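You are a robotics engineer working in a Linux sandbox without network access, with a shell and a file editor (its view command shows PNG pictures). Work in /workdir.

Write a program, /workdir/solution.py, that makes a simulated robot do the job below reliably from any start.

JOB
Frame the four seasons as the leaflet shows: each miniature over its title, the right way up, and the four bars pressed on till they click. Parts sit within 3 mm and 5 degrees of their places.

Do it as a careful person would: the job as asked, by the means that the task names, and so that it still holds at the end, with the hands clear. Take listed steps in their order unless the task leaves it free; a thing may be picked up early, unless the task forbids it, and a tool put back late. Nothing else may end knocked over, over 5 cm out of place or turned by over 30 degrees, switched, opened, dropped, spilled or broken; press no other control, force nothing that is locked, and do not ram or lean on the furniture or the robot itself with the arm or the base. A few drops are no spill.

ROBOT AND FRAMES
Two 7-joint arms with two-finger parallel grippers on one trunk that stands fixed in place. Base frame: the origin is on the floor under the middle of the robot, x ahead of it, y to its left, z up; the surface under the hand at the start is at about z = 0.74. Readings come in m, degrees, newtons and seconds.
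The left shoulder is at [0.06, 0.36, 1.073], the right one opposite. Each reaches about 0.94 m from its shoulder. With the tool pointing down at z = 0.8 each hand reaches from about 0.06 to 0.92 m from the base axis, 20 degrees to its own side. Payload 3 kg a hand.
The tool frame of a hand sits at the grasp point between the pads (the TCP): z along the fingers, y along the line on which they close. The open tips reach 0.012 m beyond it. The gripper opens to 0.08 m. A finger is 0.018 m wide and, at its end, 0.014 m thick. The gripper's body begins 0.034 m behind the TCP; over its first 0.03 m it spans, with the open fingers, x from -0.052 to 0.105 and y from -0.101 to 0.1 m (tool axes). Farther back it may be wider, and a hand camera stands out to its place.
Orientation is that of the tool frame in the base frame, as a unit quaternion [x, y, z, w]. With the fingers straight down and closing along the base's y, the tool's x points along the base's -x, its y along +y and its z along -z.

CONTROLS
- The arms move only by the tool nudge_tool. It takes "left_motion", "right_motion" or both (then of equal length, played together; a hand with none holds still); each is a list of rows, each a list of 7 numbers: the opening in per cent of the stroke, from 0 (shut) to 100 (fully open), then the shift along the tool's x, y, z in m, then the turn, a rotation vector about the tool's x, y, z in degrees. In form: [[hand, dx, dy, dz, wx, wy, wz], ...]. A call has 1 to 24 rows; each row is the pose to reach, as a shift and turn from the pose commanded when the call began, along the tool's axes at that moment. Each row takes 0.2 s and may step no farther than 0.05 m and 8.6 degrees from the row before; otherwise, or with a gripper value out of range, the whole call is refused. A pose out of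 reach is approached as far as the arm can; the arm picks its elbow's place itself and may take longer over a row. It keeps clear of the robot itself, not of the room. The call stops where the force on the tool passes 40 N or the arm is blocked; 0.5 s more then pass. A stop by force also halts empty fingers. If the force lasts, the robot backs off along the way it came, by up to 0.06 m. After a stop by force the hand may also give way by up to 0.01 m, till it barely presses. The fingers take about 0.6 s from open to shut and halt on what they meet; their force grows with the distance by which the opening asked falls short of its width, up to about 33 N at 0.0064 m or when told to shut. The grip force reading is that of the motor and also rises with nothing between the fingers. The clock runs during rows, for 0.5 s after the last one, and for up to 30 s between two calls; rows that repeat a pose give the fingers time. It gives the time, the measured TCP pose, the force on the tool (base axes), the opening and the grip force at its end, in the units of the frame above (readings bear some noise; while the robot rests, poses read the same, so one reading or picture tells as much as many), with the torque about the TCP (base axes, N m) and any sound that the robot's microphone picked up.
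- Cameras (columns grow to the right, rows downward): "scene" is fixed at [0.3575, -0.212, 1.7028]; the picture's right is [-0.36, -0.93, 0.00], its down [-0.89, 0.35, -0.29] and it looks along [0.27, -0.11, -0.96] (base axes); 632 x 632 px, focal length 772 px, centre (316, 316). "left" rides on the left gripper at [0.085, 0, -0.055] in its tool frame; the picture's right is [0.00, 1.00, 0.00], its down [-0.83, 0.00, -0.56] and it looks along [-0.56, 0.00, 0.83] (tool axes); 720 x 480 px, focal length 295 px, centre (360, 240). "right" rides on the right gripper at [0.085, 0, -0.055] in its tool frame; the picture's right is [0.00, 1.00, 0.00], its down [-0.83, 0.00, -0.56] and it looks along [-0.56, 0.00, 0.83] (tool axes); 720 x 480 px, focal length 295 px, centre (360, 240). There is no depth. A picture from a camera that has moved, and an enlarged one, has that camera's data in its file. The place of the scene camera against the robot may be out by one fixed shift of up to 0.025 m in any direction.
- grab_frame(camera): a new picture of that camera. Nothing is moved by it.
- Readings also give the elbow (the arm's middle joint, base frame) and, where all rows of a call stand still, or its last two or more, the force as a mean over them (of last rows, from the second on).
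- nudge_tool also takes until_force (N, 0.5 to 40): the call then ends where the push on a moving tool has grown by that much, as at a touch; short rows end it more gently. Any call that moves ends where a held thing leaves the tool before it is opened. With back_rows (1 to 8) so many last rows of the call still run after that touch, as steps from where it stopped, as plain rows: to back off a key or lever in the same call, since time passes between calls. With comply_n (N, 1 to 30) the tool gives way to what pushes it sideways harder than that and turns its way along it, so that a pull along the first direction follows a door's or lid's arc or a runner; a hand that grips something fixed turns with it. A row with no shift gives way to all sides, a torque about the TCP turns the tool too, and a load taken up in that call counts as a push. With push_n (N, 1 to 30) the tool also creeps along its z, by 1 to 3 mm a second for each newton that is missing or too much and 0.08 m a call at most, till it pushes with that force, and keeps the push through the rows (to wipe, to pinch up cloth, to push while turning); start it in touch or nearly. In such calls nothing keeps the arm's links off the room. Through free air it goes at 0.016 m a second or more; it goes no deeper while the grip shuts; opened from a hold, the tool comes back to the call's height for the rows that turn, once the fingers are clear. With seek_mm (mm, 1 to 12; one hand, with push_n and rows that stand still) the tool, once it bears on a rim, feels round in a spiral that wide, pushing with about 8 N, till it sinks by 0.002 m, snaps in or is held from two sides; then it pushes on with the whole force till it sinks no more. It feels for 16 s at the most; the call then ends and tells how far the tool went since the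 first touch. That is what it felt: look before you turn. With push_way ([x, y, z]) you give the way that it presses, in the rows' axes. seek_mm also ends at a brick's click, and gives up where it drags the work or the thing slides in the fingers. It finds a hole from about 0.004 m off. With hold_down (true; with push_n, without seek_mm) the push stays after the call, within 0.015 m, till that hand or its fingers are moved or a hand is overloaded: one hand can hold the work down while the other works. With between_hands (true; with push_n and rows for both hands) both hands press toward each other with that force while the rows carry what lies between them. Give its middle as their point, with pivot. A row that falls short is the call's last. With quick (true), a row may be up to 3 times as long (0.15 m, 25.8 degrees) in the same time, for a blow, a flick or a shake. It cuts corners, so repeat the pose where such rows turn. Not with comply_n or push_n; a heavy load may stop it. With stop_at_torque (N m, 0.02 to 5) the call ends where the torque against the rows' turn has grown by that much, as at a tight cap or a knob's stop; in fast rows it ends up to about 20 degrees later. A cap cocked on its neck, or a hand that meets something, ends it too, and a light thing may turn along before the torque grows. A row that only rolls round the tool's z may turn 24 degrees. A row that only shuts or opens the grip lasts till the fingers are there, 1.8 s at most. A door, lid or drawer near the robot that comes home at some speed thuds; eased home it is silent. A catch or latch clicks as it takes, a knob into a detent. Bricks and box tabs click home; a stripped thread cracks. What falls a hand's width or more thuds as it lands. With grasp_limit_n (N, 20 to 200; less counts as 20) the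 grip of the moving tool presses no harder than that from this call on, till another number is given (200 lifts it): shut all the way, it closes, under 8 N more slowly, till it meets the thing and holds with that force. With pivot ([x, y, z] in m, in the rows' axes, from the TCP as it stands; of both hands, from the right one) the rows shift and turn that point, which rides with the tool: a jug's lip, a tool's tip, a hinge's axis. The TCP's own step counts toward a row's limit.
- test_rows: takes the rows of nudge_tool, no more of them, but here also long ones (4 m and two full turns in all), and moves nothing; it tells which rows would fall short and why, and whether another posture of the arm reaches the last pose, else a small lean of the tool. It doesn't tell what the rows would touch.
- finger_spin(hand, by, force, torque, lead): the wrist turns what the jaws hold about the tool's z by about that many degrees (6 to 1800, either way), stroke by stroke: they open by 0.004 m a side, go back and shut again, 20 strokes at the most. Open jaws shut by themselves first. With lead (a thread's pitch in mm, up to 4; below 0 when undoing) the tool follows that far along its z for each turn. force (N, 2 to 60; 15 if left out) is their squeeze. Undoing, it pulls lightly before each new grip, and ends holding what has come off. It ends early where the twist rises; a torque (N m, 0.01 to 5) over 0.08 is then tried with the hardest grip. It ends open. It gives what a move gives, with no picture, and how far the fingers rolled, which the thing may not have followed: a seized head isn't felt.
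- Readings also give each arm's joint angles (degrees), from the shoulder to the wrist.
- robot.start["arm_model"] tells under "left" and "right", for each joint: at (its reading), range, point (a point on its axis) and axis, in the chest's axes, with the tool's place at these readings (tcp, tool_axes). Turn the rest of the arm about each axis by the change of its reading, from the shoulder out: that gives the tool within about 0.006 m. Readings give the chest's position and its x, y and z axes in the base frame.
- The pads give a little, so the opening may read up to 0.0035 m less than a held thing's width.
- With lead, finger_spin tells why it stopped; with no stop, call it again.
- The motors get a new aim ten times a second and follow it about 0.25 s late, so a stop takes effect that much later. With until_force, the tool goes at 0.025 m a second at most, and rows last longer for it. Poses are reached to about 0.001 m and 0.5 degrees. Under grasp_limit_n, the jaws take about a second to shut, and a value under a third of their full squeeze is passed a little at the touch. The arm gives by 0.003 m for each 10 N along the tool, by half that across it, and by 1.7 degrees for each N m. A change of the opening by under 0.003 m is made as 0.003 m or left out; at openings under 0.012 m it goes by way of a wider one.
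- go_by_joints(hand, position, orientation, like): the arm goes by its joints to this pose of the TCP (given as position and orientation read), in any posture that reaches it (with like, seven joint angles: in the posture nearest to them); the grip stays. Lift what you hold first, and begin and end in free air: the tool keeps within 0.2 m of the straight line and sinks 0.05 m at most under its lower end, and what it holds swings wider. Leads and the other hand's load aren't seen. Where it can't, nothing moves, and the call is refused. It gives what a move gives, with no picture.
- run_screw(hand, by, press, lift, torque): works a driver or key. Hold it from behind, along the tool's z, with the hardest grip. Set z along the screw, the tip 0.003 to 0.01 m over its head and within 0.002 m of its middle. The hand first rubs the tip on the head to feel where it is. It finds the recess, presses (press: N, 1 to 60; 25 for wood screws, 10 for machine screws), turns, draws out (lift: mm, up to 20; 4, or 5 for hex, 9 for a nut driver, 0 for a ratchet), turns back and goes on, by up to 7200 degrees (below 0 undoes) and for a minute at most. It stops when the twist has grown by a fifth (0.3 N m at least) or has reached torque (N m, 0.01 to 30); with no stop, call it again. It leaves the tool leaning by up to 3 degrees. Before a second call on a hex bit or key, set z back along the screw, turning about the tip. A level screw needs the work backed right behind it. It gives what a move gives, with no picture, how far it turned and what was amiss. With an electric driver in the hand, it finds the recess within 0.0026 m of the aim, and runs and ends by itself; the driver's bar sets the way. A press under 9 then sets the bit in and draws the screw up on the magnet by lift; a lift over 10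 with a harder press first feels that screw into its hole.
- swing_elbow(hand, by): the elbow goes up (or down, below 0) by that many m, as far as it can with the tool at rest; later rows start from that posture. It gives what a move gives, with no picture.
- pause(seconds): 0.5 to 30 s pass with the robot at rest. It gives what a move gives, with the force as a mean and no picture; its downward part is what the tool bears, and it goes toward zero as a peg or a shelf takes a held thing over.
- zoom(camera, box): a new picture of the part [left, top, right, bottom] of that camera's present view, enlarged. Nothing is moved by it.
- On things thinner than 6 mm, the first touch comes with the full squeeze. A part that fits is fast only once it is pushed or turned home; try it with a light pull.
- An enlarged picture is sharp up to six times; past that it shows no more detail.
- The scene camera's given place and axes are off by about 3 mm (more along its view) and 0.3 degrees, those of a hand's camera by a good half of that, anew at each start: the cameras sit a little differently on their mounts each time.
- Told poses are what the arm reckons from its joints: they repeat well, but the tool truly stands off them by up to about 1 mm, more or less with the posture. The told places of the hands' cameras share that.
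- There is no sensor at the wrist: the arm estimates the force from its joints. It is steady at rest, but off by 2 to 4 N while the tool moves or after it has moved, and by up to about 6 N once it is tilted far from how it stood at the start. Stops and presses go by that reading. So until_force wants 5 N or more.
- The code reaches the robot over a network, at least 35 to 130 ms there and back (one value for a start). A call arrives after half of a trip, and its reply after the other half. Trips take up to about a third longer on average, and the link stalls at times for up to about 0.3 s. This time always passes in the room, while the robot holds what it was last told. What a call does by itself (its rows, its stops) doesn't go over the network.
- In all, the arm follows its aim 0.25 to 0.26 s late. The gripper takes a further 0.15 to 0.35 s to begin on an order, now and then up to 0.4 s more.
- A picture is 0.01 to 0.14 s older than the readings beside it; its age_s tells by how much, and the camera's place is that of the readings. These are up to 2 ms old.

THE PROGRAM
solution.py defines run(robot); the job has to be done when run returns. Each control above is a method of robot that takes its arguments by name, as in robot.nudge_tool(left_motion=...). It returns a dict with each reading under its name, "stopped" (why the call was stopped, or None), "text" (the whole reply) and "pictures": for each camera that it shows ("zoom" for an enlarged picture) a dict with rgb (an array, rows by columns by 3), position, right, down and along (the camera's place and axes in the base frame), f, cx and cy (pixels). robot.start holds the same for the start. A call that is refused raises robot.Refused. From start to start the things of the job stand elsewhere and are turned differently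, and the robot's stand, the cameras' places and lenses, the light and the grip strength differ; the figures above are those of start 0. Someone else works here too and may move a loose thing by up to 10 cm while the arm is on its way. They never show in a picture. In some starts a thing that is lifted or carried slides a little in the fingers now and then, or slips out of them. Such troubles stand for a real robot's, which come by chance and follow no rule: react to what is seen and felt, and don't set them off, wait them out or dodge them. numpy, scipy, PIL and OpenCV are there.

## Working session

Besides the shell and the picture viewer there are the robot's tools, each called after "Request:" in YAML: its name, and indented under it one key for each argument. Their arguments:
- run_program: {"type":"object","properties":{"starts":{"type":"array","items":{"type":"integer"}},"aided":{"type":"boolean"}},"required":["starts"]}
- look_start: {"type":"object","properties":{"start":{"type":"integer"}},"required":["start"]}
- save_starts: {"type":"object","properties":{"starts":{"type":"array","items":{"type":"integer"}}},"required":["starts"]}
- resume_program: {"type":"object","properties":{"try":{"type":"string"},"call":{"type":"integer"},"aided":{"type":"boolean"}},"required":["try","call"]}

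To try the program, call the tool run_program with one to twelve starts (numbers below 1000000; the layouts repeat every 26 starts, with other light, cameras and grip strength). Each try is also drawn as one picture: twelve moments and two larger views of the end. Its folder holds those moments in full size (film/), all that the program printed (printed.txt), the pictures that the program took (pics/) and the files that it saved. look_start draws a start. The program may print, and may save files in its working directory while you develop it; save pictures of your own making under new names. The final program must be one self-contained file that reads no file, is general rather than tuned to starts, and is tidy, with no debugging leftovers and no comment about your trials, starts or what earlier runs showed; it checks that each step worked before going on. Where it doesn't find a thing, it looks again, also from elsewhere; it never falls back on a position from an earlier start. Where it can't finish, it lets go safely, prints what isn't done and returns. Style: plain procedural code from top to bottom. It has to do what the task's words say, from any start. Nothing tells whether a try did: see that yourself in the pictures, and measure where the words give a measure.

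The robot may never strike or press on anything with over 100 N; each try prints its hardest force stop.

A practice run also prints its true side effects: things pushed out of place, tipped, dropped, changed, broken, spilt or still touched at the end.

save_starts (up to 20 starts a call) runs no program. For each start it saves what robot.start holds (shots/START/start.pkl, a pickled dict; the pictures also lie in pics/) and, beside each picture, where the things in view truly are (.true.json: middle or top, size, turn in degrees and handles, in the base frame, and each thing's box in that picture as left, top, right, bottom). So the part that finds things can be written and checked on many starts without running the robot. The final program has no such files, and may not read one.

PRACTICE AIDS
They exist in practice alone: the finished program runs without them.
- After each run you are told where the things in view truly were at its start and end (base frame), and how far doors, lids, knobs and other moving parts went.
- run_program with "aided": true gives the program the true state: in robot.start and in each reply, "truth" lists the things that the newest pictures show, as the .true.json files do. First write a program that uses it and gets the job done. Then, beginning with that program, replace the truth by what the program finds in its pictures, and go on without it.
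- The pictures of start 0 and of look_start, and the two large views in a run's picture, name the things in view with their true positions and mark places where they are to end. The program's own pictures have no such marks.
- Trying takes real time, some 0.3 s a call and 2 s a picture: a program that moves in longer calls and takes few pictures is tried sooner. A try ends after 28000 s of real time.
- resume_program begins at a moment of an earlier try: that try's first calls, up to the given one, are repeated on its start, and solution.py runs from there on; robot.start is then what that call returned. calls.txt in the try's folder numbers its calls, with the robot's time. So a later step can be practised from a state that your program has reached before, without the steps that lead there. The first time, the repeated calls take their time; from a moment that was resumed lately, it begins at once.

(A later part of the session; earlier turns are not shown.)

```bash
cd /workdir && cat dev/src/p3.py
```

```text
# ---------------------------------------------------------------- room for the hand

def hand_pose(stance):
    """The hand's pose for a stance: x, y, z, then yaw, pitch and roll from straight down."""
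    pose = shift(*stance[:3])
    pose[:3, :3] = Rotation.from_euler("ZYX", stance[3:], degrees=True).as_matrix()
    return pose @ DOWN


def bearing(point):
    return np.degrees(np.arctan2(point[1] - SHOULDER[1], point[0] - SHOULDER[0]))


def stance_of(pose):
    yaw, pitch, roll = Rotation.from_matrix((pose @ DOWN)[:3, :3]).as_euler("ZYX", degrees=True)
    return np.r_[pose[:3, 3], wrapped(yaw, bearing(pose[:3, 3]) + np.mean(YAW_RANGE) - 180), pitch, roll]


def wrist_of(pose):
    axis = pose[:3, 2]
    flange = pose[:3, 3] - 0.207 * axis
    inward = np.cross(axis, np.cross(SHOULDER - flange, axis))
    return flange + 0.088 * inward / np.linalg.norm(inward)


def in_reach(pose):
    yaw = stance_of(pose)[3] - bearing(pose[:3, 3])
    return np.linalg.norm(wrist_of(pose) - SHOULDER) < REACH and YAW_RANGE[0] < yaw < YAW_RANGE[1]


def skin(box, face):
    """The box's corners and a grid of points on one of its level faces (1: low z, 2: high z)."""
    pose, low, high = box
    xs, ys = (np.linspace(low[k], high[k], int((high[k] - low[k]) / 0.008) + 2) for k in (0, 1))
    return np.vstack([corners(box), placed(pose, list(itertools.product(xs, ys, [box[face][2]])))])


@functools.cache
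def hand_skin(opening):
    return np.vstack([skin(box, 2) for box in hand_boxes(np.eye(4), opening)])


def seat_pose(world, seat):
    return world.board @ seat_on_board(seat)


def seat_error(world, seat, pose):
    """The part's pose as seen from its seat; a bar may lie either way round."""
    error = between(seat_pose(world, seat), pose)
    if SEATS[seat][0] not in SEASONS and error[0, 0] < 0:
        error = error @ turn(z=180)
    return untwist(error)


def lies_in_seat(world, seat, pose):
    return (abs(seat_error(world, seat, pose)) < (0.0025, 0.0025, 0.0035, 3, 3, 3)).all()


def seated_boxes(world):
    return [block(seat_pose(world, seat), SIZE[SEATS[seat][0]]) for seat in world.filled]


def loose_boxes(world, apart_from=None):
    return [block(part.pose, SIZE[part.kind]) for part in world.loose if part is not apart_from]


def board_boxes(world):
    pegs = [block(world.board @ shift(x, y), (0.006, 0.006, PEG_TOP)) for x, y in PEGS]
    return [block(world.board, BOARD), block(world.board, MAT)] + pegs + seated_boxes(world)


def room(world, pose, points, boxes):
    """The least gap of points that ride on the hand from table, wall, leaflet and the boxes."""
    points = placed(pose, points)
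    x, y, height = (points - (0, 0, world.table)).T
    lean = np.radians(LEAFLET_LEAN)
    gaps = [height.min(), y.min() - world.wall - 0.006, wrist_of(pose)[1] - world.wall - 0.11,
            ((world.foot - x) * np.cos(lean) + height * np.sin(lean)).min()]
    low = points[height < 0.065]
    return min(gaps + [gap_to(box, low).min() for box in boxes if len(low)])


def clutter_gap(world, points):
    """The least gap of the points from things that are no part of the kit."""
    aside = world.clutter.query(points[:, :2], distance_upper_bound=0.05)[0]
    return min(np.maximum(aside, points[:, 2] - world.table - CLUTTER_HEIGHT).min(), 0.05)


# ---------------------------------------------------------------- moving

def pose_in(reply, hand):
    pose = shift(*reply[hand + "_position"])
    pose[:3, :3] = Rotation.from_quat(reply[hand + "_orientation"]).as_matrix()
    return pose


def rows_for(start, poses, opening):
    return [[100 * opening / STROKE, *untwist(between(start, pose)).tolist()] for pose in poses]


def send(world, poses, **options):
    """Moves the right hand through the poses and keeps track of where it is."""
    reply = world.robot.nudge_tool(right_motion=rows_for(world.hand, poses, world.opening), **options)
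    world.hand = pose_in(reply, "right") if reply["stopped"] else poses[-1]
    world.width = reply["right_gripper_width"]
    world.clicked |= any(sound in reply["text"] for sound in ("snap", "click"))
    return reply


def sweep(stances, step):
    """Poses along straight legs between the stances, easing in and out of each leg."""
    poses = []
    for start, end in zip(stances, stances[1:]):
        change = np.subtract(end, start)
        count = max(np.linalg.norm(change[:3]) / step, np.linalg.norm(change[3:]) / 6.8)
        if count > 0.005:
            speeds = np.r_[0.5, np.ones(int(count)), 0.5]
            poses += [hand_pose(start + change * share) for share in np.cumsum(speeds) / speeds.sum()]
    return poses


def follow(world, stances, step):
    """Moves through the stances and comes to rest; nothing is meant to be touched on the way."""
    poses = sweep(stances, step) + [hand_pose(stances[-1])] * 3
    for first in range(0, len(poses), 24):
        reply = send(world, poses[first:first + 24])
        if reply["stopped"]:
            raise Trouble(f"a move was stopped: {reply['stopped']}")
    if np.linalg.norm(reply["right_position"] - stances[-1][:3]) > 0.008:
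        world.hand = pose_in(reply, "right")
        raise Trouble("the hand fell short of its place")


def move(world, goal, step=0.01):
    follow(world, [stance_of(world.hand), stance_of(goal)], step)


def touch(world, goal, force=7):
    """Goes slowly straight to the goal or until the hand meets something; tells whether it did."""
    poses = sweep([stance_of(world.hand), stance_of(goal)], 0.002)[-22:]
    return bool(send(world, poses + [goal] * 2, until_force=force)["stopped"])


def set_opening(world, opening):
    world.opening = min(opening, STROKE)
    send(world, [world.hand] * 4)


def travel(world, goal):
    """Takes the hand, and what it holds, to the goal by the lowest route that keeps clear."""
    start, end = stance_of(world.hand), stance_of(goal)
    points, boxes = hand_skin(world.width), loose_boxes(world, world.held)
    if world.board is not None:
        boxes += board_boxes(world)
    heights = (0.10, 0.16)
    if world.held:
        points = np.vstack([points, skin(block(world.grip, SIZE[world.held.kind]), 1)])
        heights = (0.042, 0.052, 0.07, 0.10)
    drop = max(pose[2, 3] - placed(pose, points)[:, 2].min() for pose in (world.hand, goal))
    routes = []
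    for height in heights:
        first, last = (np.r_[s[:2], max(s[2], world.table + height + drop), s[3:]] for s in (start, end))
        legs = [[first, last]]
        for spot in (first[:2], last[:2], (first[:2] + last[:2]) / 2, TURNING_SPOT):
            yaws = np.clip([first[3], last[3]], *(bearing(spot) + np.array(YAW_RANGE)))
            legs.append([first, *(np.r_[spot, s[2], yaw, s[4:]] for s, yaw in zip((first, last), yaws)), last])
        for leg in legs:
            poses = sweep(leg, 0.02) + [hand_pose(last)]
            gaps = np.array([min(room(world, pose, points, boxes), clutter_gap(world, placed(pose, points)))
                             for pose in poses])
            short = max(np.linalg.norm(wrist_of(pose) - SHOULDER) for pose in poses) - REACH
            cost = 40 * np.maximum(0.011 - gaps, 0).sum() + 100 * max(short, 0)
            routes.append((cost + 3 * height + 0.001 * len(poses), leg))
            if cost == 0:
                break
        if cost == 0:
            break
    leg = min(routes, key=lambda route: route[0])[1]
    follow(world, [start, *leg, end], 0.025 if world.held else 0.04)


def tuck_elbow(world):
    """Swings the elbow away from the wall; it drifts whenever the hand turns."""
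    orientation = Rotation.from_matrix(world.hand[:3, :3]).as_quat()
    with contextlib.suppress(world.robot.Refused):
        world.robot.go_by_joints(hand="right", position=world.hand[:3, 3].tolist(),
                                 orientation=orientation.tolist(), like=list(ELBOW_INWARD))
    send(world, [world.hand] * 2)


def park_left_hand(robot):
    start = pose_in(robot.start, "left")
    poses = sweep([np.r_[start[:3, 3], 0, 0, 0], np.array(LEFT_REST)], 0.04)
    robot.nudge_tool(left_motion=rows_for(start, poses, STROKE))


# ---------------------------------------------------------------- looking

def look(world, box=None):
    """A picture from the right hand, with the corrected pose of its camera."""
    if box is None:
        picture = world.robot.grab_frame(camera="right")["pictures"]["right"]
    else:
        picture = world.robot.zoom(camera="right", box=[int(value) for value in box])["pictures"]["zoom"]
    view = make_view(picture, [])
    world.hand = view.told @ np.linalg.inv(LENS)
    view.screen, view.camera = hand_boxes(world.hand, world.width), view.told @ world.mount
    return view


def look_at(world, box):
    """An enlarged picture of the box."""
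    pixels = project(world.frame, world.hand @ LENS @ world.mount, corners(box))
    size = np.array(world.frame.rgb.shape[1::-1])
    low = np.clip(pixels.min(0) - 25, 0, size - (180, 120))
    return look(world, [*low, *np.clip(pixels.max(0) + 25, low + (180, 120), size)])


def go_to_see(world, target, distance, yaw, pitch):
    """Brings the target into the clear part of the picture; tells whether the hand could go there."""
    pose = hand_pose([0, 0, 0, yaw, pitch, 0])
    pose[:3, 3] = target - pose[:3, :3] @ (LENS[:3, 3] + distance * np.array([-0.375, 0, 0.927]))
    possible = in_reach(pose) and room(world, pose, hand_skin(STROKE), []) > 0.01
    if possible:
        travel(world, pose)
    return possible


def fit_part(world, view, part, guesses, propped):
    """The part's pose near the best of the guesses, and the quality of the fit."""
    if part.kind in SEASONS:
        starts = [untwist(between(guesses[0], guess)) for guess in guesses]
        return fit_face(view, world.faces.get(part.kind, part.face), guesses[0], np.eye(4),
                        PROPPED_MINIATURE if propped else LYING_FLAT, starts)
    boxes = [] if propped else loose_boxes(world, part) + seated_boxes(world)
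    return max((fit_bar(view, part.kind, guess, np.eye(4), PROPPED_BAR if propped else LYING_FLAT, boxes, 0.004)
                for guess in guesses), key=lambda result: result[1])


def fit_board(world, view, guess, reach):
    boxes = seated_boxes(world) + loose_boxes(world, world.held)
    if world.held:
        boxes.append(block(world.hand @ world.grip, SIZE[world.held.kind] + (0.004, 0.002, 0)))
    boxes = [(pose, low, high - (0, 0, 0.0015)) for pose, low, high in boxes]
    return fit(view, board_marks(world.filled), guess, (0.01, 0.01, 0.002, 0.2, 0.2, 3), boxes, reach)


def find_board(world, view):
    plan = plan_view(view, view.camera, AREA, world.table + MAT[2], 0.003)
    score, middle, yaw = best_matches(plan, {"board": board_pattern(0.003, world.filled)}, 4, plan.seen)["board"]
    world.board = lying(*middle[:2], world.table, yaw)
    pose, quality = fit_board(world, view, world.board, 0.008)
    if score < 0.55 or quality < 0.6:
        raise Trouble("the backboard is not in sight")
    world.board = lying(*pose[:2, 3], world.table, yaw_of(pose))


def within_limits(world, plan, margin=0.0):
    """The cells of the plan that are seen and lie before the leaflet and the wall."""
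    return plan.seen & (plan.points[..., 0] < world.foot - margin) & (plan.points[..., 1] > world.wall + margin)


def missing(world, kind):
    """How many parts of this kind are neither seated nor known to lie loose."""
    free = sum(SEATS[seat][0] == kind for seat in range(len(SEATS)) if seat not in world.filled)
    return free - sum(part.kind == kind for part in world.loose)


def sight_miniatures(world, view):
    """The best match for each missing miniature, as if it lay flat on the table."""
    patterns = {kind: cv2.resize(world.faces[kind], None, fx=0.4, fy=0.4, interpolation=cv2.INTER_AREA)
                if kind in world.faces else miniature_pattern(kind, 0.0025, TABLE_RGB)
                for kind in SEASONS if missing(world, kind)}
    plan = plan_view(view, view.camera, AREA, world.table + SIZE[SEASONS[0]][2], 0.0025)
    for kind, (score, middle, yaw) in best_matches(plan, patterns, 8, within_limits(world, plan)).items():
        part = Record(kind=kind, pose=lying(*middle[:2], world.table, yaw), face=None, propped=False)
        if kind in world.faces:
            pose, quality = fit_part(world, view, part, [part.pose], False)
            part.sure = quality > 0.7
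        else:
            pose, quality = fit(view, part_marks(kind), part.pose, LYING_FLAT, [], 0.004)
            part.sure = score > 0.7 and quality > 0.3
        part.pose = lying(*pose[:2, 3], world.table, yaw_of(pose))
        part.face = face_picture(view, view.rgb, part.pose)
        if part.sure or kind in world.faces:
            yield part


def sight_bars(world, view):
    """The stripes that may belong to loose bars, as if these lay flat on the table."""
    plan = plan_view(view, view.camera, AREA, world.table + SIZE["long bar"][2], 0.001)
    seated = [block(seat_pose(world, seat) @ shift(z=SIZE[SEATS[seat][0]][2]), SIZE[SEATS[seat][0]] * (1, 0.5, 0.01))
              for seat in world.filled if SEATS[seat][0] not in SEASONS]
    for middle, yaw, length in find_stripes(plan, within_limits(world, plan)):
        for kind in ("long bar", "short bar"):
            if -0.013 < length - SIZE[kind][0] < 0.025 and not hidden(view.camera[:3, 3], middle[None], seated)[0]:
                guess = lying(*middle[:2], world.table, yaw)
                pose, quality = fit_bar(view, kind, guess, np.eye(4), LYING_FLAT, [], 0.002)
                sure = quality > 0.6 and gap_to(block(world.board, MAT * (1.2, 1.24, 9)), middle) > 0
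                pose = lying(*pose[:2, 3], world.table, yaw_of(pose)) if sure else guess
                yield Record(kind=kind, pose=pose, sure=sure, propped=False)


def raised_poses(part, eye):
    """Poses with raised ends in which the part looks from the eye much as it does lying flat."""
    length, _, height = SIZE[part.kind]
    ends = placed(part.pose, [(-length / 2, 0, height), (length / 2, 0, height)])
    for lifts in itertools.product(np.arange(0, 0.04, 0.0075), repeat=2):
        first, last = ends + (eye - ends) * np.array(lifts)[:, None] / (eye - ends)[:, 2:]
        x, y, z = last - first
        top = shift(*(first + last) / 2) @ turn(z=np.degrees(np.arctan2(y, x)))
        for roll in (0, -15, 15) if part.kind in SEASONS else (0,):
            yield top @ turn(y=-np.degrees(np.arctan2(z, np.hypot(x, y)))) @ turn(x=roll) @ shift(z=-height)


def inspect(world, part, eye):
    """Looks closely at a part that may lie on top of something; tells whether it is there."""
    for yaw, pitch in itertools.product((90, -90, 0, 180), (15, 0, -15, -30)):
        if go_to_see(world, part.pose[:3, 3] + (0, 0, 0.03), 0.19, yaw_of(part.pose) + yaw, pitch):
            pose, quality = fit_part(world, look(world), part, list(raised_poses(part, eye)), True)
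            if quality > 0.7:
                part.propped = pose[2, 3] > world.table + 0.004 or tilt_of(pose) > 4
                part.pose = pose if part.propped else lying(*pose[:2, 3], world.table, yaw_of(pose))
                return True
            break
    return part.sure


def survey(world, overview, suspect=None):
    """Finds the board, the loose parts, the limits of the table and what else stands on it.

    Doubtful parts, and those of the suspect kind, get a second look from close by.
    """
    set_opening(world, STROKE)
    travel(world, hand_pose(overview))
    tuck_elbow(world)
    view = look(world, OVERVIEW_BOX)
    world.loose = []
    find_board(world, view)
    for seat, (kind, *_) in enumerate(SEATS):
        if kind in SEASONS and seat in world.filled:
            pose, quality = fit_face(view, world.faces[kind], seat_pose(world, seat), np.eye(4), LYING_FLAT,
                                     [np.zeros(6)])
            if quality < 0.6 or not lies_in_seat(world, seat, pose):
                del world.filled[seat]
    plan = plan_view(view, view.camera, AREA, world.table, 0.002)
    world.wall, world.foot, world.front, bare = find_limits(plan, world.board)
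    sighted = [*sight_miniatures(world, view), *sight_bars(world, view)]
    for part in sorted(sighted, key=lambda part: not part.sure):
        if missing(world, part.kind):
            if part.sure and part.kind != suspect or inspect(world, part, view.camera[:3, 3]):
                world.loose.append(part)
    points = plan.points[~bare & within_limits(world, plan, 0.01)]
    points = points[points[:, 0] > world.front + 0.01]
    known = hidden(view.camera[:3, 3], points, board_boxes(world) + loose_boxes(world), 0.008)
    world.clutter = cKDTree(points[~known, :2])


def calibrate(world):
    """Finds how the camera truly sits on the hand, and the table's height, from views of the board."""
    views, edges, boxes = [], [], loose_boxes(world)
    for yaw, pitch in ((-75, 15), (0, 15), (0, -15), (80, 20), (100, -10), (175, 20)):
        if go_to_see(world, world.board[:3, 3], 0.27, bearing(world.board[:3, 3]) + yaw, pitch):
            view = look_at(world, block(world.board, BOARD))
            seen, quality = fit(view, board_marks({}), world.board, (0.01, 0.01, 0.01, 1, 1, 2),
                                boxes, 0.008)
            if quality > 0.7:
                views.append(view)
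                edges.append(find_edges(view, board_marks({}), seen, boxes, 0.0007))
    if len(views) < 4:
        raise Trouble("too few good views of the backboard")

    def errors(values):
        mount, board, *wobbles = map(twist, values.reshape(-1, 6))
        return np.concatenate([misses(view, view.told @ mount @ wobble, world.board @ board, found)
                               for view, wobble, found in zip(views, wobbles, edges)])

    spread = np.ravel([(0.003, 0.003, 0.005, 0.2, 0.2, 0.2), (0.01, 0.01, 0.001, 0.01, 0.01, 2)]
                      + [(0.0003, 0.0003, 0.0003, 0.04, 0.04, 0.04)] * len(views))
    values = np.zeros(len(spread))
    for tolerance in (30, 3):
        values = adjust(errors, values, spread, np.concatenate([trust_in(found) for found in edges]), tolerance)
    if np.quantile(abs(errors(values)), 0.85) > 2.5:
        raise Trouble("the views of the backboard do not agree")
    world.mount, world.table = twist(values[:6]), world.table + values[8]
    world.calibrated = True
```

```bash
cd /workdir && cat dev/src/p4.py; cat dev/src/dbg.py
```

```text
# ---------------------------------------------------------------- choosing a grip

def make_grasp(kind, side, along=0, skew=0, pitch=0, roll=0):
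    """A grip: the hand's pose in the part's frame before and after the pads have squared the part."""
    length, width, height = SIZE[kind]
    depth = 0.009 if kind in SEASONS else 0.0095 if roll else 0.007
    middle, tool = turn(z=side) @ shift(-along, 0, height - depth / 2), DOWN @ shift(z=depth / 2 - TIP)
    span = length if side % 180 else width
    slant, tilt = np.radians(abs(skew)), np.radians(abs(roll))
    opening = span / np.cos(slant) + 0.022 * np.tan(slant) + depth * np.sin(tilt) + 0.010
    return Record(pose=middle @ turn(z=skew) @ turn(y=pitch) @ turn(x=roll) @ tool,
                  squared=middle @ turn(y=pitch) @ tool, span=span, opening=round(opening, 3),
                  cost=abs(pitch) + 2 * abs(roll) + 2 * abs(skew) + 400 * abs(along) + 0.1 * (side % 180))


def upright_grasps(kind):
    """Grips that can set the part into its seat, with its near end in the camera's view."""
    if kind in SEASONS:
        choices = itertools.product((0, 90, 180, 270), (0, -0.008, 0.008))
    else:
        choices = itertools.product((0, 180), (0.032, 0.045) if kind == "long bar" else (0, 0.015, 0.03))
    return [make_grasp(kind, *choice) for choice in choices]


def leaning_grasps(kind):
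    if kind in SEASONS:
        choices = itertools.product((0, 90, 180, 270), (0, -0.01, 0.01), range(-24, 25, 6),
                                    range(-40, 41, 8), (0, -5, 5))
    else:
        choices = itertools.product((0, 180), (0, -0.02, 0.02, -0.04, 0.04), (0,),
                                    range(-30, 31, 10), range(-24, 25, 3))
    grasps = [make_grasp(kind, *choice) for choice in choices]
    return sorted((grasp for grasp in grasps if grasp.opening < STROKE + 0.005), key=lambda grasp: grasp.cost)


def hand_room(world, hand, opening, boxes):
    """The room that the hand has at this pose and on its approach; below 0 if out of reach."""
    poses = [hand, hand @ shift(z=-APPROACH)]
    if not all(in_reach(pose) for pose in poses):
        return -1.0
    return min(room(world, pose, hand_skin(min(opening, STROKE)), boxes) for pose in poses)


def direct_grasp(world, part, pose, seat):
    """The best upright grip that works both at this pose and at the seat, if there is one."""
    others = loose_boxes(world, part)
    neighbours = seated_boxes(world) if part.kind in SEASONS else []
    rated = []
    for grasp in upright_grasps(part.kind):
        gap = min(hand_room(world, pose @ grasp.pose, grasp.opening, others + board_boxes(world)),
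                  hand_room(world, seat_pose(world, seat) @ grasp.pose, grasp.span + 0.006, others + neighbours))
        if gap > 0.002:
            crowding = clutter_gap(world, placed(pose @ grasp.pose, hand_skin(grasp.opening)))
            rated.append((grasp.cost - 8000 * min(gap, 0.005) - 1000 * min(crowding, 0.01), grasp))
    return min(rated, key=lambda rating: rating[0])[1] if rated else None


def free_places(world, part):
    """Places on the bare table for the part, the nearest first."""
    places = []
    boxes = loose_boxes(world, part) + [block(world.board, BOARD)]
    outline = skin(block(np.eye(4), SIZE[part.kind]), 1)
    for x, y, spin in itertools.product(np.arange(world.front + 0.03, world.foot - 0.07, 0.025),
                                        np.arange(world.wall + 0.13, 0.1, 0.03), range(-180, 180, 45)):
        pose = lying(x, y, world.table, yaw_of(part.pose) + spin)
        points = placed(pose, outline)
        if points[:, 0].min() > world.front and all(gap_to(box, points).min() > 0.025 for box in boxes):
            if clutter_gap(world, points) > 0.03:
                places.append((np.linalg.norm(pose[:2, 3] - part.pose[:2, 3]) + abs(spin) / 1500, pose))
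    return [pose for _, pose in sorted(places, key=lambda place: place[0])]


def possible_grasps(world, part, boxes):
    """The grips that can take the part where it lies, each with its room; the best first."""
    rated = []
    for grasp in leaning_grasps(part.kind):
        if len(rated) >= 12 and grasp.cost > min(rating[0] for rating in rated) + 50:
            break
        gap = hand_room(world, part.pose @ grasp.pose, grasp.opening, boxes)
        if gap > 0.001:
            rated.append((grasp.cost - 10000 * min(gap, 0.005), gap, grasp))
    return [(gap, grasp) for _, gap, grasp in sorted(rated, key=lambda rating: rating[0])[:12]]


def detour(world, part, seat, away_from=None):
    """A grip that can take the part and a free place from which an upright grip will do, or None."""
    boxes = loose_boxes(world, part) + board_boxes(world)
    places = [place for place in free_places(world, part)
              if away_from is None or gap_to(block(place, SIZE[part.kind]), away_from[:3, 3]) > 0.10]
    for gap, grasp in possible_grasps(world, part, boxes):
        for place in places:
            if hand_room(world, place @ grasp.squared, grasp.span + 0.012, boxes) > min(gap, 0.003) - 0.0005:
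                if direct_grasp(world, part, place, seat):
                    return grasp, place
    return None


def next_seat(world, kind=None):
    """The first free seat (for this kind) in the leaflet's order; of two for like bars, the nearer one."""
    free = [seat for seat in range(len(SEATS)) if seat not in world.filled]
    return min((seat for seat in free if SEATS[seat][0] == (kind or SEATS[free[0]][0])),
               key=lambda seat: seat_pose(world, seat)[0, 3])


def next_move(world, seat):
    """What to take, with which grip, and the free place that it goes to (None: into the seat)."""
    kind = SEATS[seat][0]
    for part in world.loose:
        way = part.propped and detour(world, part, next_seat(world, part.kind))
        if way:
            return part, *way
    parts = sorted((part for part in world.loose if part.kind == kind),
                   key=lambda part: np.linalg.norm(part.pose[:2, 3] - world.board[:2, 3]))
    if not parts:
        raise Trouble(f"no {kind} is in sight")
    for part, _ in itertools.product(parts, range(1 if kind in SEASONS else 2)):
        grasp = direct_grasp(world, part, part.pose, seat)
        if grasp:
            return part, grasp, None
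        if kind not in SEASONS:
            part.pose = part.pose @ turn(z=180)
    for part in parts:
        way = detour(world, part, seat)
        if way:
            return part, *way
    target = parts[0].pose
    for gap, part in sorted(((gap_to(block(part.pose, SIZE[part.kind]), target[:3, 3]), part)
                             for part in world.loose if part is not parts[0]), key=lambda pair: pair[0]):
        way = gap < 0.10 and detour(world, part, next_seat(world, part.kind), away_from=target)
        if way:
            return part, *way
    raise Trouble(f"there is no way to take hold of the {kind}")


# ---------------------------------------------------------------- taking and setting down

def measure_loose(world, part):
    """Measures the part close up; the first close look at a miniature also learns its painting."""
    view = look_at(world, block(part.pose, SIZE[part.kind]))
    pose, quality = fit_part(world, view, part, [part.pose], part.propped)
    if quality > 0.55 and part.kind in SEASONS and part.kind not in world.faces:
        pose, quality = fit(view, part_marks(part.kind), pose, np.maximum(LYING_FLAT, 0.002),
                            loose_boxes(world, part) + seated_boxes(world), 0.002)
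        if quality > 0.55:
            world.faces[part.kind] = face_picture(view, softened(view, pose), pose)
    if quality < 0.55 or np.linalg.norm((pose - part.pose)[:3, 3]) > 0.008:
        raise Trouble(f"the {part.kind} is no longer where it was")
    part.pose = pose


def measure_grip(world, exact=True):
    """Finds how the held part sits in the hand by now."""
    kind = world.held.kind
    if abs(world.width - world.span) > 0.005:
        raise Trouble(f"the {kind} is not between the fingers")
    view = look_at(world, block(world.hand @ world.grip, SIZE[kind]))
    if kind in SEASONS:
        starts = [(0, 0, z, 0, pitch, 0) for z in (0, 0.005) for pitch in (0, -10, 10)]
        frame, quality = fit_face(view, world.faces[kind], world.hand, world.grip, HELD_SQUARE, starts)
    else:
        frame, quality = None, 0
        for z, pitch in itertools.product((0, 0.004), (0, -3, 3, -6, 6)):
            if quality < 0.88:
                start = twist((0, 0, z, 0, pitch, 0))
                pose, rating = fit_bar(view, kind, world.hand, start @ world.grip, HELD_SQUARE, [], 0.002, exact)
                if rating > quality:
                    frame, quality = pose @ start, rating
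    if quality < 0.7:
        raise Trouble(f"the {kind} has shifted in the fingers")
    world.grip = between(world.hand, frame) @ world.grip


def hand_for(world, pose):
    """The hand's pose that brings the held part to this pose."""
    return pose @ np.linalg.inv(world.grip)


def pick(world, part, grasp):
    world.handled, world.clicked = part.kind, False
    set_opening(world, grasp.opening)
    travel(world, part.pose @ grasp.pose @ shift(z=-APPROACH))
    measure_loose(world, part)
    move(world, part.pose @ grasp.pose @ shift(z=-0.016))
    if touch(world, part.pose @ grasp.pose):
        raise Trouble(f"the fingers met something at the {part.kind}")
    set_opening(world, grasp.span + 0.001)
    set_opening(world, 0)
    if not -0.005 < world.width - grasp.span < 0.012:
        raise Trouble(f"the {part.kind} is not between the fingers")
    world.held, world.span, world.grip = part, grasp.span, np.linalg.inv(grasp.squared)
    move(world, shift(z=0.012) @ world.hand, 0.005)
    measure_grip(world, exact=False)


def let_go(world, play):
    """Opens the fingers a little and draws the hand back along them."""
    set_opening(world, world.width + play)
    world.held = None
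    move(world, world.hand @ shift(z=-APPROACH))


def set_aside(world, place):
    travel(world, hand_for(world, place @ shift(z=0.02)))
    with contextlib.suppress(Trouble):
        measure_grip(world, exact=False)
    move(world, hand_for(world, place @ shift(z=0.01)))
    touch(world, hand_for(world, place @ shift(z=-0.002)), 5)
    world.held.pose = place
    let_go(world, 0.012)


def recover(world):
    """After a trouble: sets down what the hand still holds and draws the hand back."""
    with contextlib.suppress(Trouble, world.robot.Refused):
        set_opening(world, world.opening)
        if world.held and world.width > 0.01:
            world.held.pose = world.hand @ world.grip
            move(world, shift(z=0.012) @ world.hand, 0.005)
            boxes = loose_boxes(world, world.held) + board_boxes(world)
            for place in free_places(world, world.held):
                if hand_room(world, hand_for(world, place), world.span + 0.012, boxes) > 0.001:
                    return set_aside(world, place)
    with contextlib.suppress(Trouble, world.robot.Refused):
        set_opening(world, world.opening)
        if world.held and world.width > 0.01:
            touch(world, shift(z=world.table + TIP - world.hand[2, 3]) @ world.hand, 5)
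        let_go(world, 0.01)


# ---------------------------------------------------------------- seating

def measure_board(world):
    view = look(world)
    pose, quality = fit_board(world, view, world.board, 0.004)
    if quality < 0.7:
        raise Trouble("the backboard is no longer where it was")
    world.board = pose
    return view


def line_up(world, seat, height):
    """Hovers the held part over its seat until a fresh look shows it in line."""
    for _ in range(5):
        measure_board(world)
        measure_grip(world)
        error = seat_error(world, seat, world.hand @ world.grip) - (0, 0, height, 0, 0, 0)
        print('  ERR', error * (1e3, 1e3, 1e3, 1, 1, 1))
        if (abs(error) < (0.002, 0.002, 0.003, 1.5, 1.5, 1)).all():
            return
        move(world, hand_for(world, seat_pose(world, seat) @ shift(z=height)), 0.003)
    raise Trouble(f"the {world.held.kind} would not line up with its seat")


def lower(world, seat, height):
    """Brings the lined-up part down till it meets something; gives its height over the seat."""
    def over(gap):
        return hand_for(world, seat_pose(world, seat) @ shift(z=gap))

    move(world, over(height - 0.002), 0.001)
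    touch(world, over(-0.005), 7 if world.held.kind in SEASONS else 10)
    measure_grip(world)
    print('  LOW', seat_error(world, seat, world.hand @ world.grip) * (1e3, 1e3, 1e3, 1, 1, 1))
    return seat_error(world, seat, world.hand @ world.grip)[2]


def insert(world, seat):
    """Sets the held part into its window or onto its pegs and lets go of it."""
    part = world.held
    height = {"long bar": 0.015, "short bar": 0.029}.get(part.kind, 0.010)
    travel(world, hand_for(world, seat_pose(world, seat) @ shift(z=0.032)))
    for _ in range(4):
        line_up(world, seat, height)
        if lower(world, seat, height) < (0.0025 if part.kind in SEASONS else 0.004):
            part.pose = seat_pose(world, seat)
            return let_go(world, 0.005)
        move(world, hand_for(world, seat_pose(world, seat) @ shift(z=height)), 0.003)
    raise Trouble(f"the {part.kind} would not go into its seat")


def hover(world, seat):
    """Brings the empty hand to where it would be after letting go of the part in this seat."""
    hands = [seat_pose(world, seat) @ grasp.pose for grasp in upright_grasps(SEATS[seat][0])]
    best = max(hands, key=lambda hand: min(hand_room(world, hand, 0.03, []), 0.01))
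    travel(world, best @ shift(z=-APPROACH))


def press_home(world, seat):
    """Presses a bar that sits on its pegs with the shut fingertips, until it clicks."""
    top = seat_pose(world, seat) @ shift(z=SIZE[SEATS[seat][0]][2])
    hand = top @ turn(z=180 * round(yaw_of(between(top, world.hand @ DOWN)) / 180)) @ DOWN @ shift(z=-TIP)
    set_opening(world, 0)
    for force, along in ((32, 0), (36, 0), (36, 0.02), (36, -0.02)):
        if not world.clicked:
            move(world, hand @ shift(along, 0, -0.007))
            send(world, [world.hand @ shift(z=0.001 * row) for row in range(1, 25)], until_force=force)
            print('  PRESS', world.clicked, (world.hand - hand)[:3, 3] * 1e3)
            move(world, world.hand @ shift(z=-0.007))
    move(world, hand @ shift(z=-APPROACH))
    if not world.clicked:
        raise Trouble(f"the {SEATS[seat][0]} did not click")


def finish(world, seat, part):
    """Checks from close by that the part lies in its seat, and presses a bar home."""
    view = measure_board(world)
    home = seat_pose(world, seat)
    pose, quality = fit_part(world, view, part, [home], True)
    print('SEATED', seat_error(world, seat, pose) * (1e3, 1e3, 1e3, 1, 1, 1))
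    if quality < 0.6 or not lies_in_seat(world, seat, pose):
        raise Trouble(f"the {part.kind} does not lie right in its seat")
    if part.kind in SEASONS:
        home = fit(view, top_marks(shift(), part.kind, 0.003), home, IN_SEAT, [], 0.001)[0]
    else:
        press_home(world, seat)
    world.loose = [other for other in world.loose if other is not part]
    world.filled[seat] = between(world.board, home)


# ---------------------------------------------------------------- the job

def advance(world):
    """Seats the next part, or moves one part to where it is easier to take."""
    seat = next_seat(world)
    for part in world.loose:
        if part.kind == SEATS[seat][0] and lies_in_seat(world, seat, part.pose):
            hover(world, seat)
            return finish(world, seat, part)
    part, grasp, place = next_move(world, seat)
    pick(world, part, grasp)
    if place is None:
        insert(world, seat)
        finish(world, seat, part)
    else:
        set_aside(world, place)


def work(world):
    """Looks and advances in turn, until all is seated or no more headway is made."""
    setbacks = 0
    for _ in range(45):
        try:
            survey(world, OVERVIEWS[setbacks // 2 % len(OVERVIEWS)], world.handled if setbacks else None)
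            if len(world.filled) == len(SEATS) or setbacks > 7:
                return
            if world.calibrated:
                advance(world)
            else:
                calibrate(world)
            setbacks = 0
        except (Trouble, world.robot.Refused) as trouble:
            print(f"Looking again: {trouble}.")
            setbacks += 1
            recover(world)


def run(robot):
    world = Record(robot=robot, hand=pose_in(robot.start, "right"), width=STROKE, opening=STROKE,
                   held=None, span=None, grip=None, handled=None, clicked=False,
                   frame=make_view(robot.start["pictures"]["right"], []), mount=np.eye(4), calibrated=False,
                   table=TABLE_HEIGHT, wall=AREA[2], foot=AREA[1], front=AREA[0],
                   clutter=cKDTree(np.zeros((0, 2))), board=None, filled={}, loose=[], faces={})
    park_left_hand(robot)
    work(world)
    undone = [kind for seat, (kind, *_) in enumerate(SEATS) if seat not in world.filled]
    print(f"Not done: {', '.join(undone)}." if undone else "The four seasons are framed.")


# ---- debug tail
import time as _t
_print, _L = print, []
def print(*a): _L.append(' '.join(str(x) for x in a))
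np.set_printoptions(precision=2, suppress=True, linewidth=160)
_fit, _send, _look, _N, _W, _ff, _mg = fit, send, look, [0, 0], [], fit_face, measure_grip
_K = (1e3, 1e3, 1e3, 1, 1, 1)
def _who():
    import sys
    f = sys._getframe(2)
    while f.f_code.co_name in ('fit_part', '<genexpr>'): f = f.f_back
    return f.f_code.co_name
def fit(view, marks, guess, spread, boxes, reach):
    import sys
    pose, q = _fit(view, marks, guess, spread, boxes, reach)
    who = sys._getframe(1).f_code.co_name
    d = untwist(between(guess, pose)) * _K
    if who not in ('sight_miniatures', 'calibrate', 'fit_board', 'fit_bar', 'finish') or (q < 0.75 and who != 'fit_bar'): print(f'  fit {who} pic{_N[1]} q={q:.2f} d={d}')
    if who != 'fit_bar': _N.append((_N[1], who, view.camera, pose, guess, marks.astype("f4"), boxes))
    return pose, q
def fit_face(view, face, frame, offset, spread, starts):
    import sys
    pose, q = _ff(view, face, frame, offset, spread, starts)
    who = _who()
    if who not in ('measure_grip', 'survey') or q < .85: print(f'  face {who} pic{_N[1]} q={q:.2f} d={untwist(between(frame, pose)) * _K}')
    if who != 'measure_grip': _N.append((_N[1], who, view.camera, pose @ offset, frame @ offset, part_marks('summer').astype("f4"), []))
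    return pose, q
_fb = fit_bar
def fit_bar(view, kind, frame, offset, spread, boxes, reach, *a):
    import sys
    pose, q = _fb(view, kind, frame, offset, spread, boxes, reach, *a)
    who = _who()
    if who not in ('measure_grip', 'sight_bars', 'inspect') or (q < .7 and who == 'sight_bars'): print(f'  bar {who} pic{_N[1]} q={q:.2f} d={untwist(between(frame, pose)) * _K}')
    if who not in ('measure_grip', 'inspect'): _N.append((_N[1], who, view.camera, pose @ offset, frame @ offset, part_marks(kind).astype("f4"), boxes))
    return pose, q
def measure_grip(world, **k):
    g = world.grip
    try: _mg(world, **k)
    finally:
        k = world.held.kind; v = _V[0]
        q = settle(v, part_marks(k), world.hand @ world.grip, np.full(6, 1e-6), [], .0007)[1]
        print(f'  grip {k} pic{_N[1]} edge q={q:.2f} w={world.width} d={untwist(world.grip @ np.linalg.inv(g)) * _K}')
        _N.append((_N[1], 'grip', v.camera, world.hand @ world.grip, world.hand @ g, part_marks(k).astype("f4"), []))
_V = [None]
def send(world, poses, **options):
    r = _send(world, poses, **options); _N[0] += 1
    if not _W: _W.append(world)
    _N[0] = min(_N[0] - 1, r['right_elbow'][1] - world.wall) if _N[0] != 1 else 1.5
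    snd = [l for l in r['text'].split('\n') if not l.startswith(('left', 'right', 'chest', 'time'))]
    snd = [l for l in snd if not l.startswith('stop')]
    if 'passed its limit' in str(r['stopped']) or 'blocked' in str(r['stopped']) or any('snap' not in l for l in snd): import sys; print('! t', r['time_s'], sys._getframe(1).f_code.co_name, sys._getframe(2).f_code.co_name, str(r['stopped'])[:70], snd)
    if r['stopped'] or snd: print(f"  t={r['time_s']} {str(r['stopped'])[11:75]} {snd} F={r['right_ft_force']} w={world.width}")
    return r
_P = []
def look(world, box=None):
    v = _V[0] = _look(world, box); _N[1] += 1
    cv2.imwrite(f'v{_N[1]:03d}.jpg', v.rgb[..., ::-1].astype('u1'), [1, 95])
    _P.append(dict(told=v.told, camera=v.camera, f=v.f, centre=v.centre, hand=world.hand, width=world.width, board=world.board, grip=world.grip,
                   held=world.held and world.held.kind, filled=dict(world.filled), loose=[(p.kind, p.pose) for p in world.loose], table=world.table))
    return v
def _wrap(name, show):
    f = globals()[name]
    def g(*a, **k):
        t = _t.process_time()
        try: r = f(*a, **k)
        except Trouble as e: print(f'{name} TROUBLE {e}'); raise
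        print(f'{name} [{_t.process_time() - t:.1f}s]', show(r, *a)); return r
    globals()[name] = g
_p = lambda P: f'({P[0,3]:.3f},{P[1,3]:.3f},{P[2,3]:.4f},{yaw_of(P):.0f})'
_wrap('survey', lambda r, w, *a: f'board {_p(w.board)} wall {w.wall:.3f} foot {w.foot:.3f} front {w.front:.3f} clutter {w.clutter.n} ' + ' '.join(p.kind[:3] + _p(p.pose) for p in w.loose))
_wrap('inspect', lambda r, w, p, e: f'{p.kind} found {r} sure {p.sure} propped {p.propped} {_p(p.pose)} tilt {tilt_of(p.pose):.1f} pic{_N[1]}')
_wrap('calibrate', lambda r, w: f'mount {untwist(w.mount) * (1e3, 1e3, 1e3, 1, 1, 1)} table {w.table:.4f}')
_wrap('next_move', lambda r, w, *a: f'seat {a[0]} {r[0].kind} {Rotation.from_matrix((r[1].pose @ DOWN)[:3, :3]).as_euler("ZYX", degrees=True)} place {None if r[2] is None else _p(r[2])}')
_wrap('pick', lambda r, w, p, g: f'{p.kind} w={w.width} stance {stance_of(w.hand)} grip {untwist(w.grip @ g.squared) * (1e3, 1e3, 1e3, 1, 1, 1)}')
_C, _S = [0], {}
class _Count:
    def __init__(self, robot): self._r = robot
    def __getattr__(self, name):
        a = getattr(self._r, name)
        if name in ('start', 'Refused'): return a
        def f(**k):
            r = a(**k); _C[0] += 1; return r
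        return f
def _keep(name):
    f = globals()[name]
    def g(world, *a):
        import pickle
        _S[_C[0]] = name, a, pickle.dumps({k: v for k, v in vars(world).items() if k not in ('robot', 'frame')})
        print(f'@{_C[0]} {name}')
        return f(world, *a)
    globals()[name] = g
_keep('survey'); _keep('insert')
_run = run
def _resume(robot, folder, call, extra):
    import pickle
    name, a, state = pickle.load(open(f'/workdir/runs/{folder}/S.pkl', 'rb'))[call]
    world = Record(robot=robot, frame=Record(rgb=np.zeros((480, 720, 3)), **pickle.load(open(f'/workdir/runs/{folder}/S.pkl', 'rb'))['frame']), **pickle.loads(state))
    _C[0] = call; _W.append(world)
    if extra: return extra(world, *a)
    if name == 'insert':
        try: part = world.held; insert(world, *a); finish(world, *a, part)
        except Trouble as e: print(f'Looking again: {e}'); recover(world)
    work(world)
_RESUME = None
def run(robot):
    import pickle, traceback
    try: _resume(_Count(robot), *_RESUME) if _RESUME else _run(_Count(robot))
    except Exception: print(traceback.format_exc()[-500:]); _print(traceback.format_exc()[-500:])
    _S['frame'] = dict(f=_W[0].frame.f, centre=_W[0].frame.centre); pickle.dump(_S, open('S.pkl', 'wb'))
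    pickle.dump((_P, _N[2:]), open('P.pkl', 'wb')); pickle.dump(_W[0].faces, open('faces.pkl', 'wb'))
    open('log.txt', 'w').write('\n'.join(_L)); _print(*[l for l in _L if l.startswith(('Look', 'Not', 'The', '!'))][-8:], sep='\n')
    _print('END filled', list(_W[0].filled), 'elbow', round(_N[0], 3), 'cpu', round(_t.process_time()))
```

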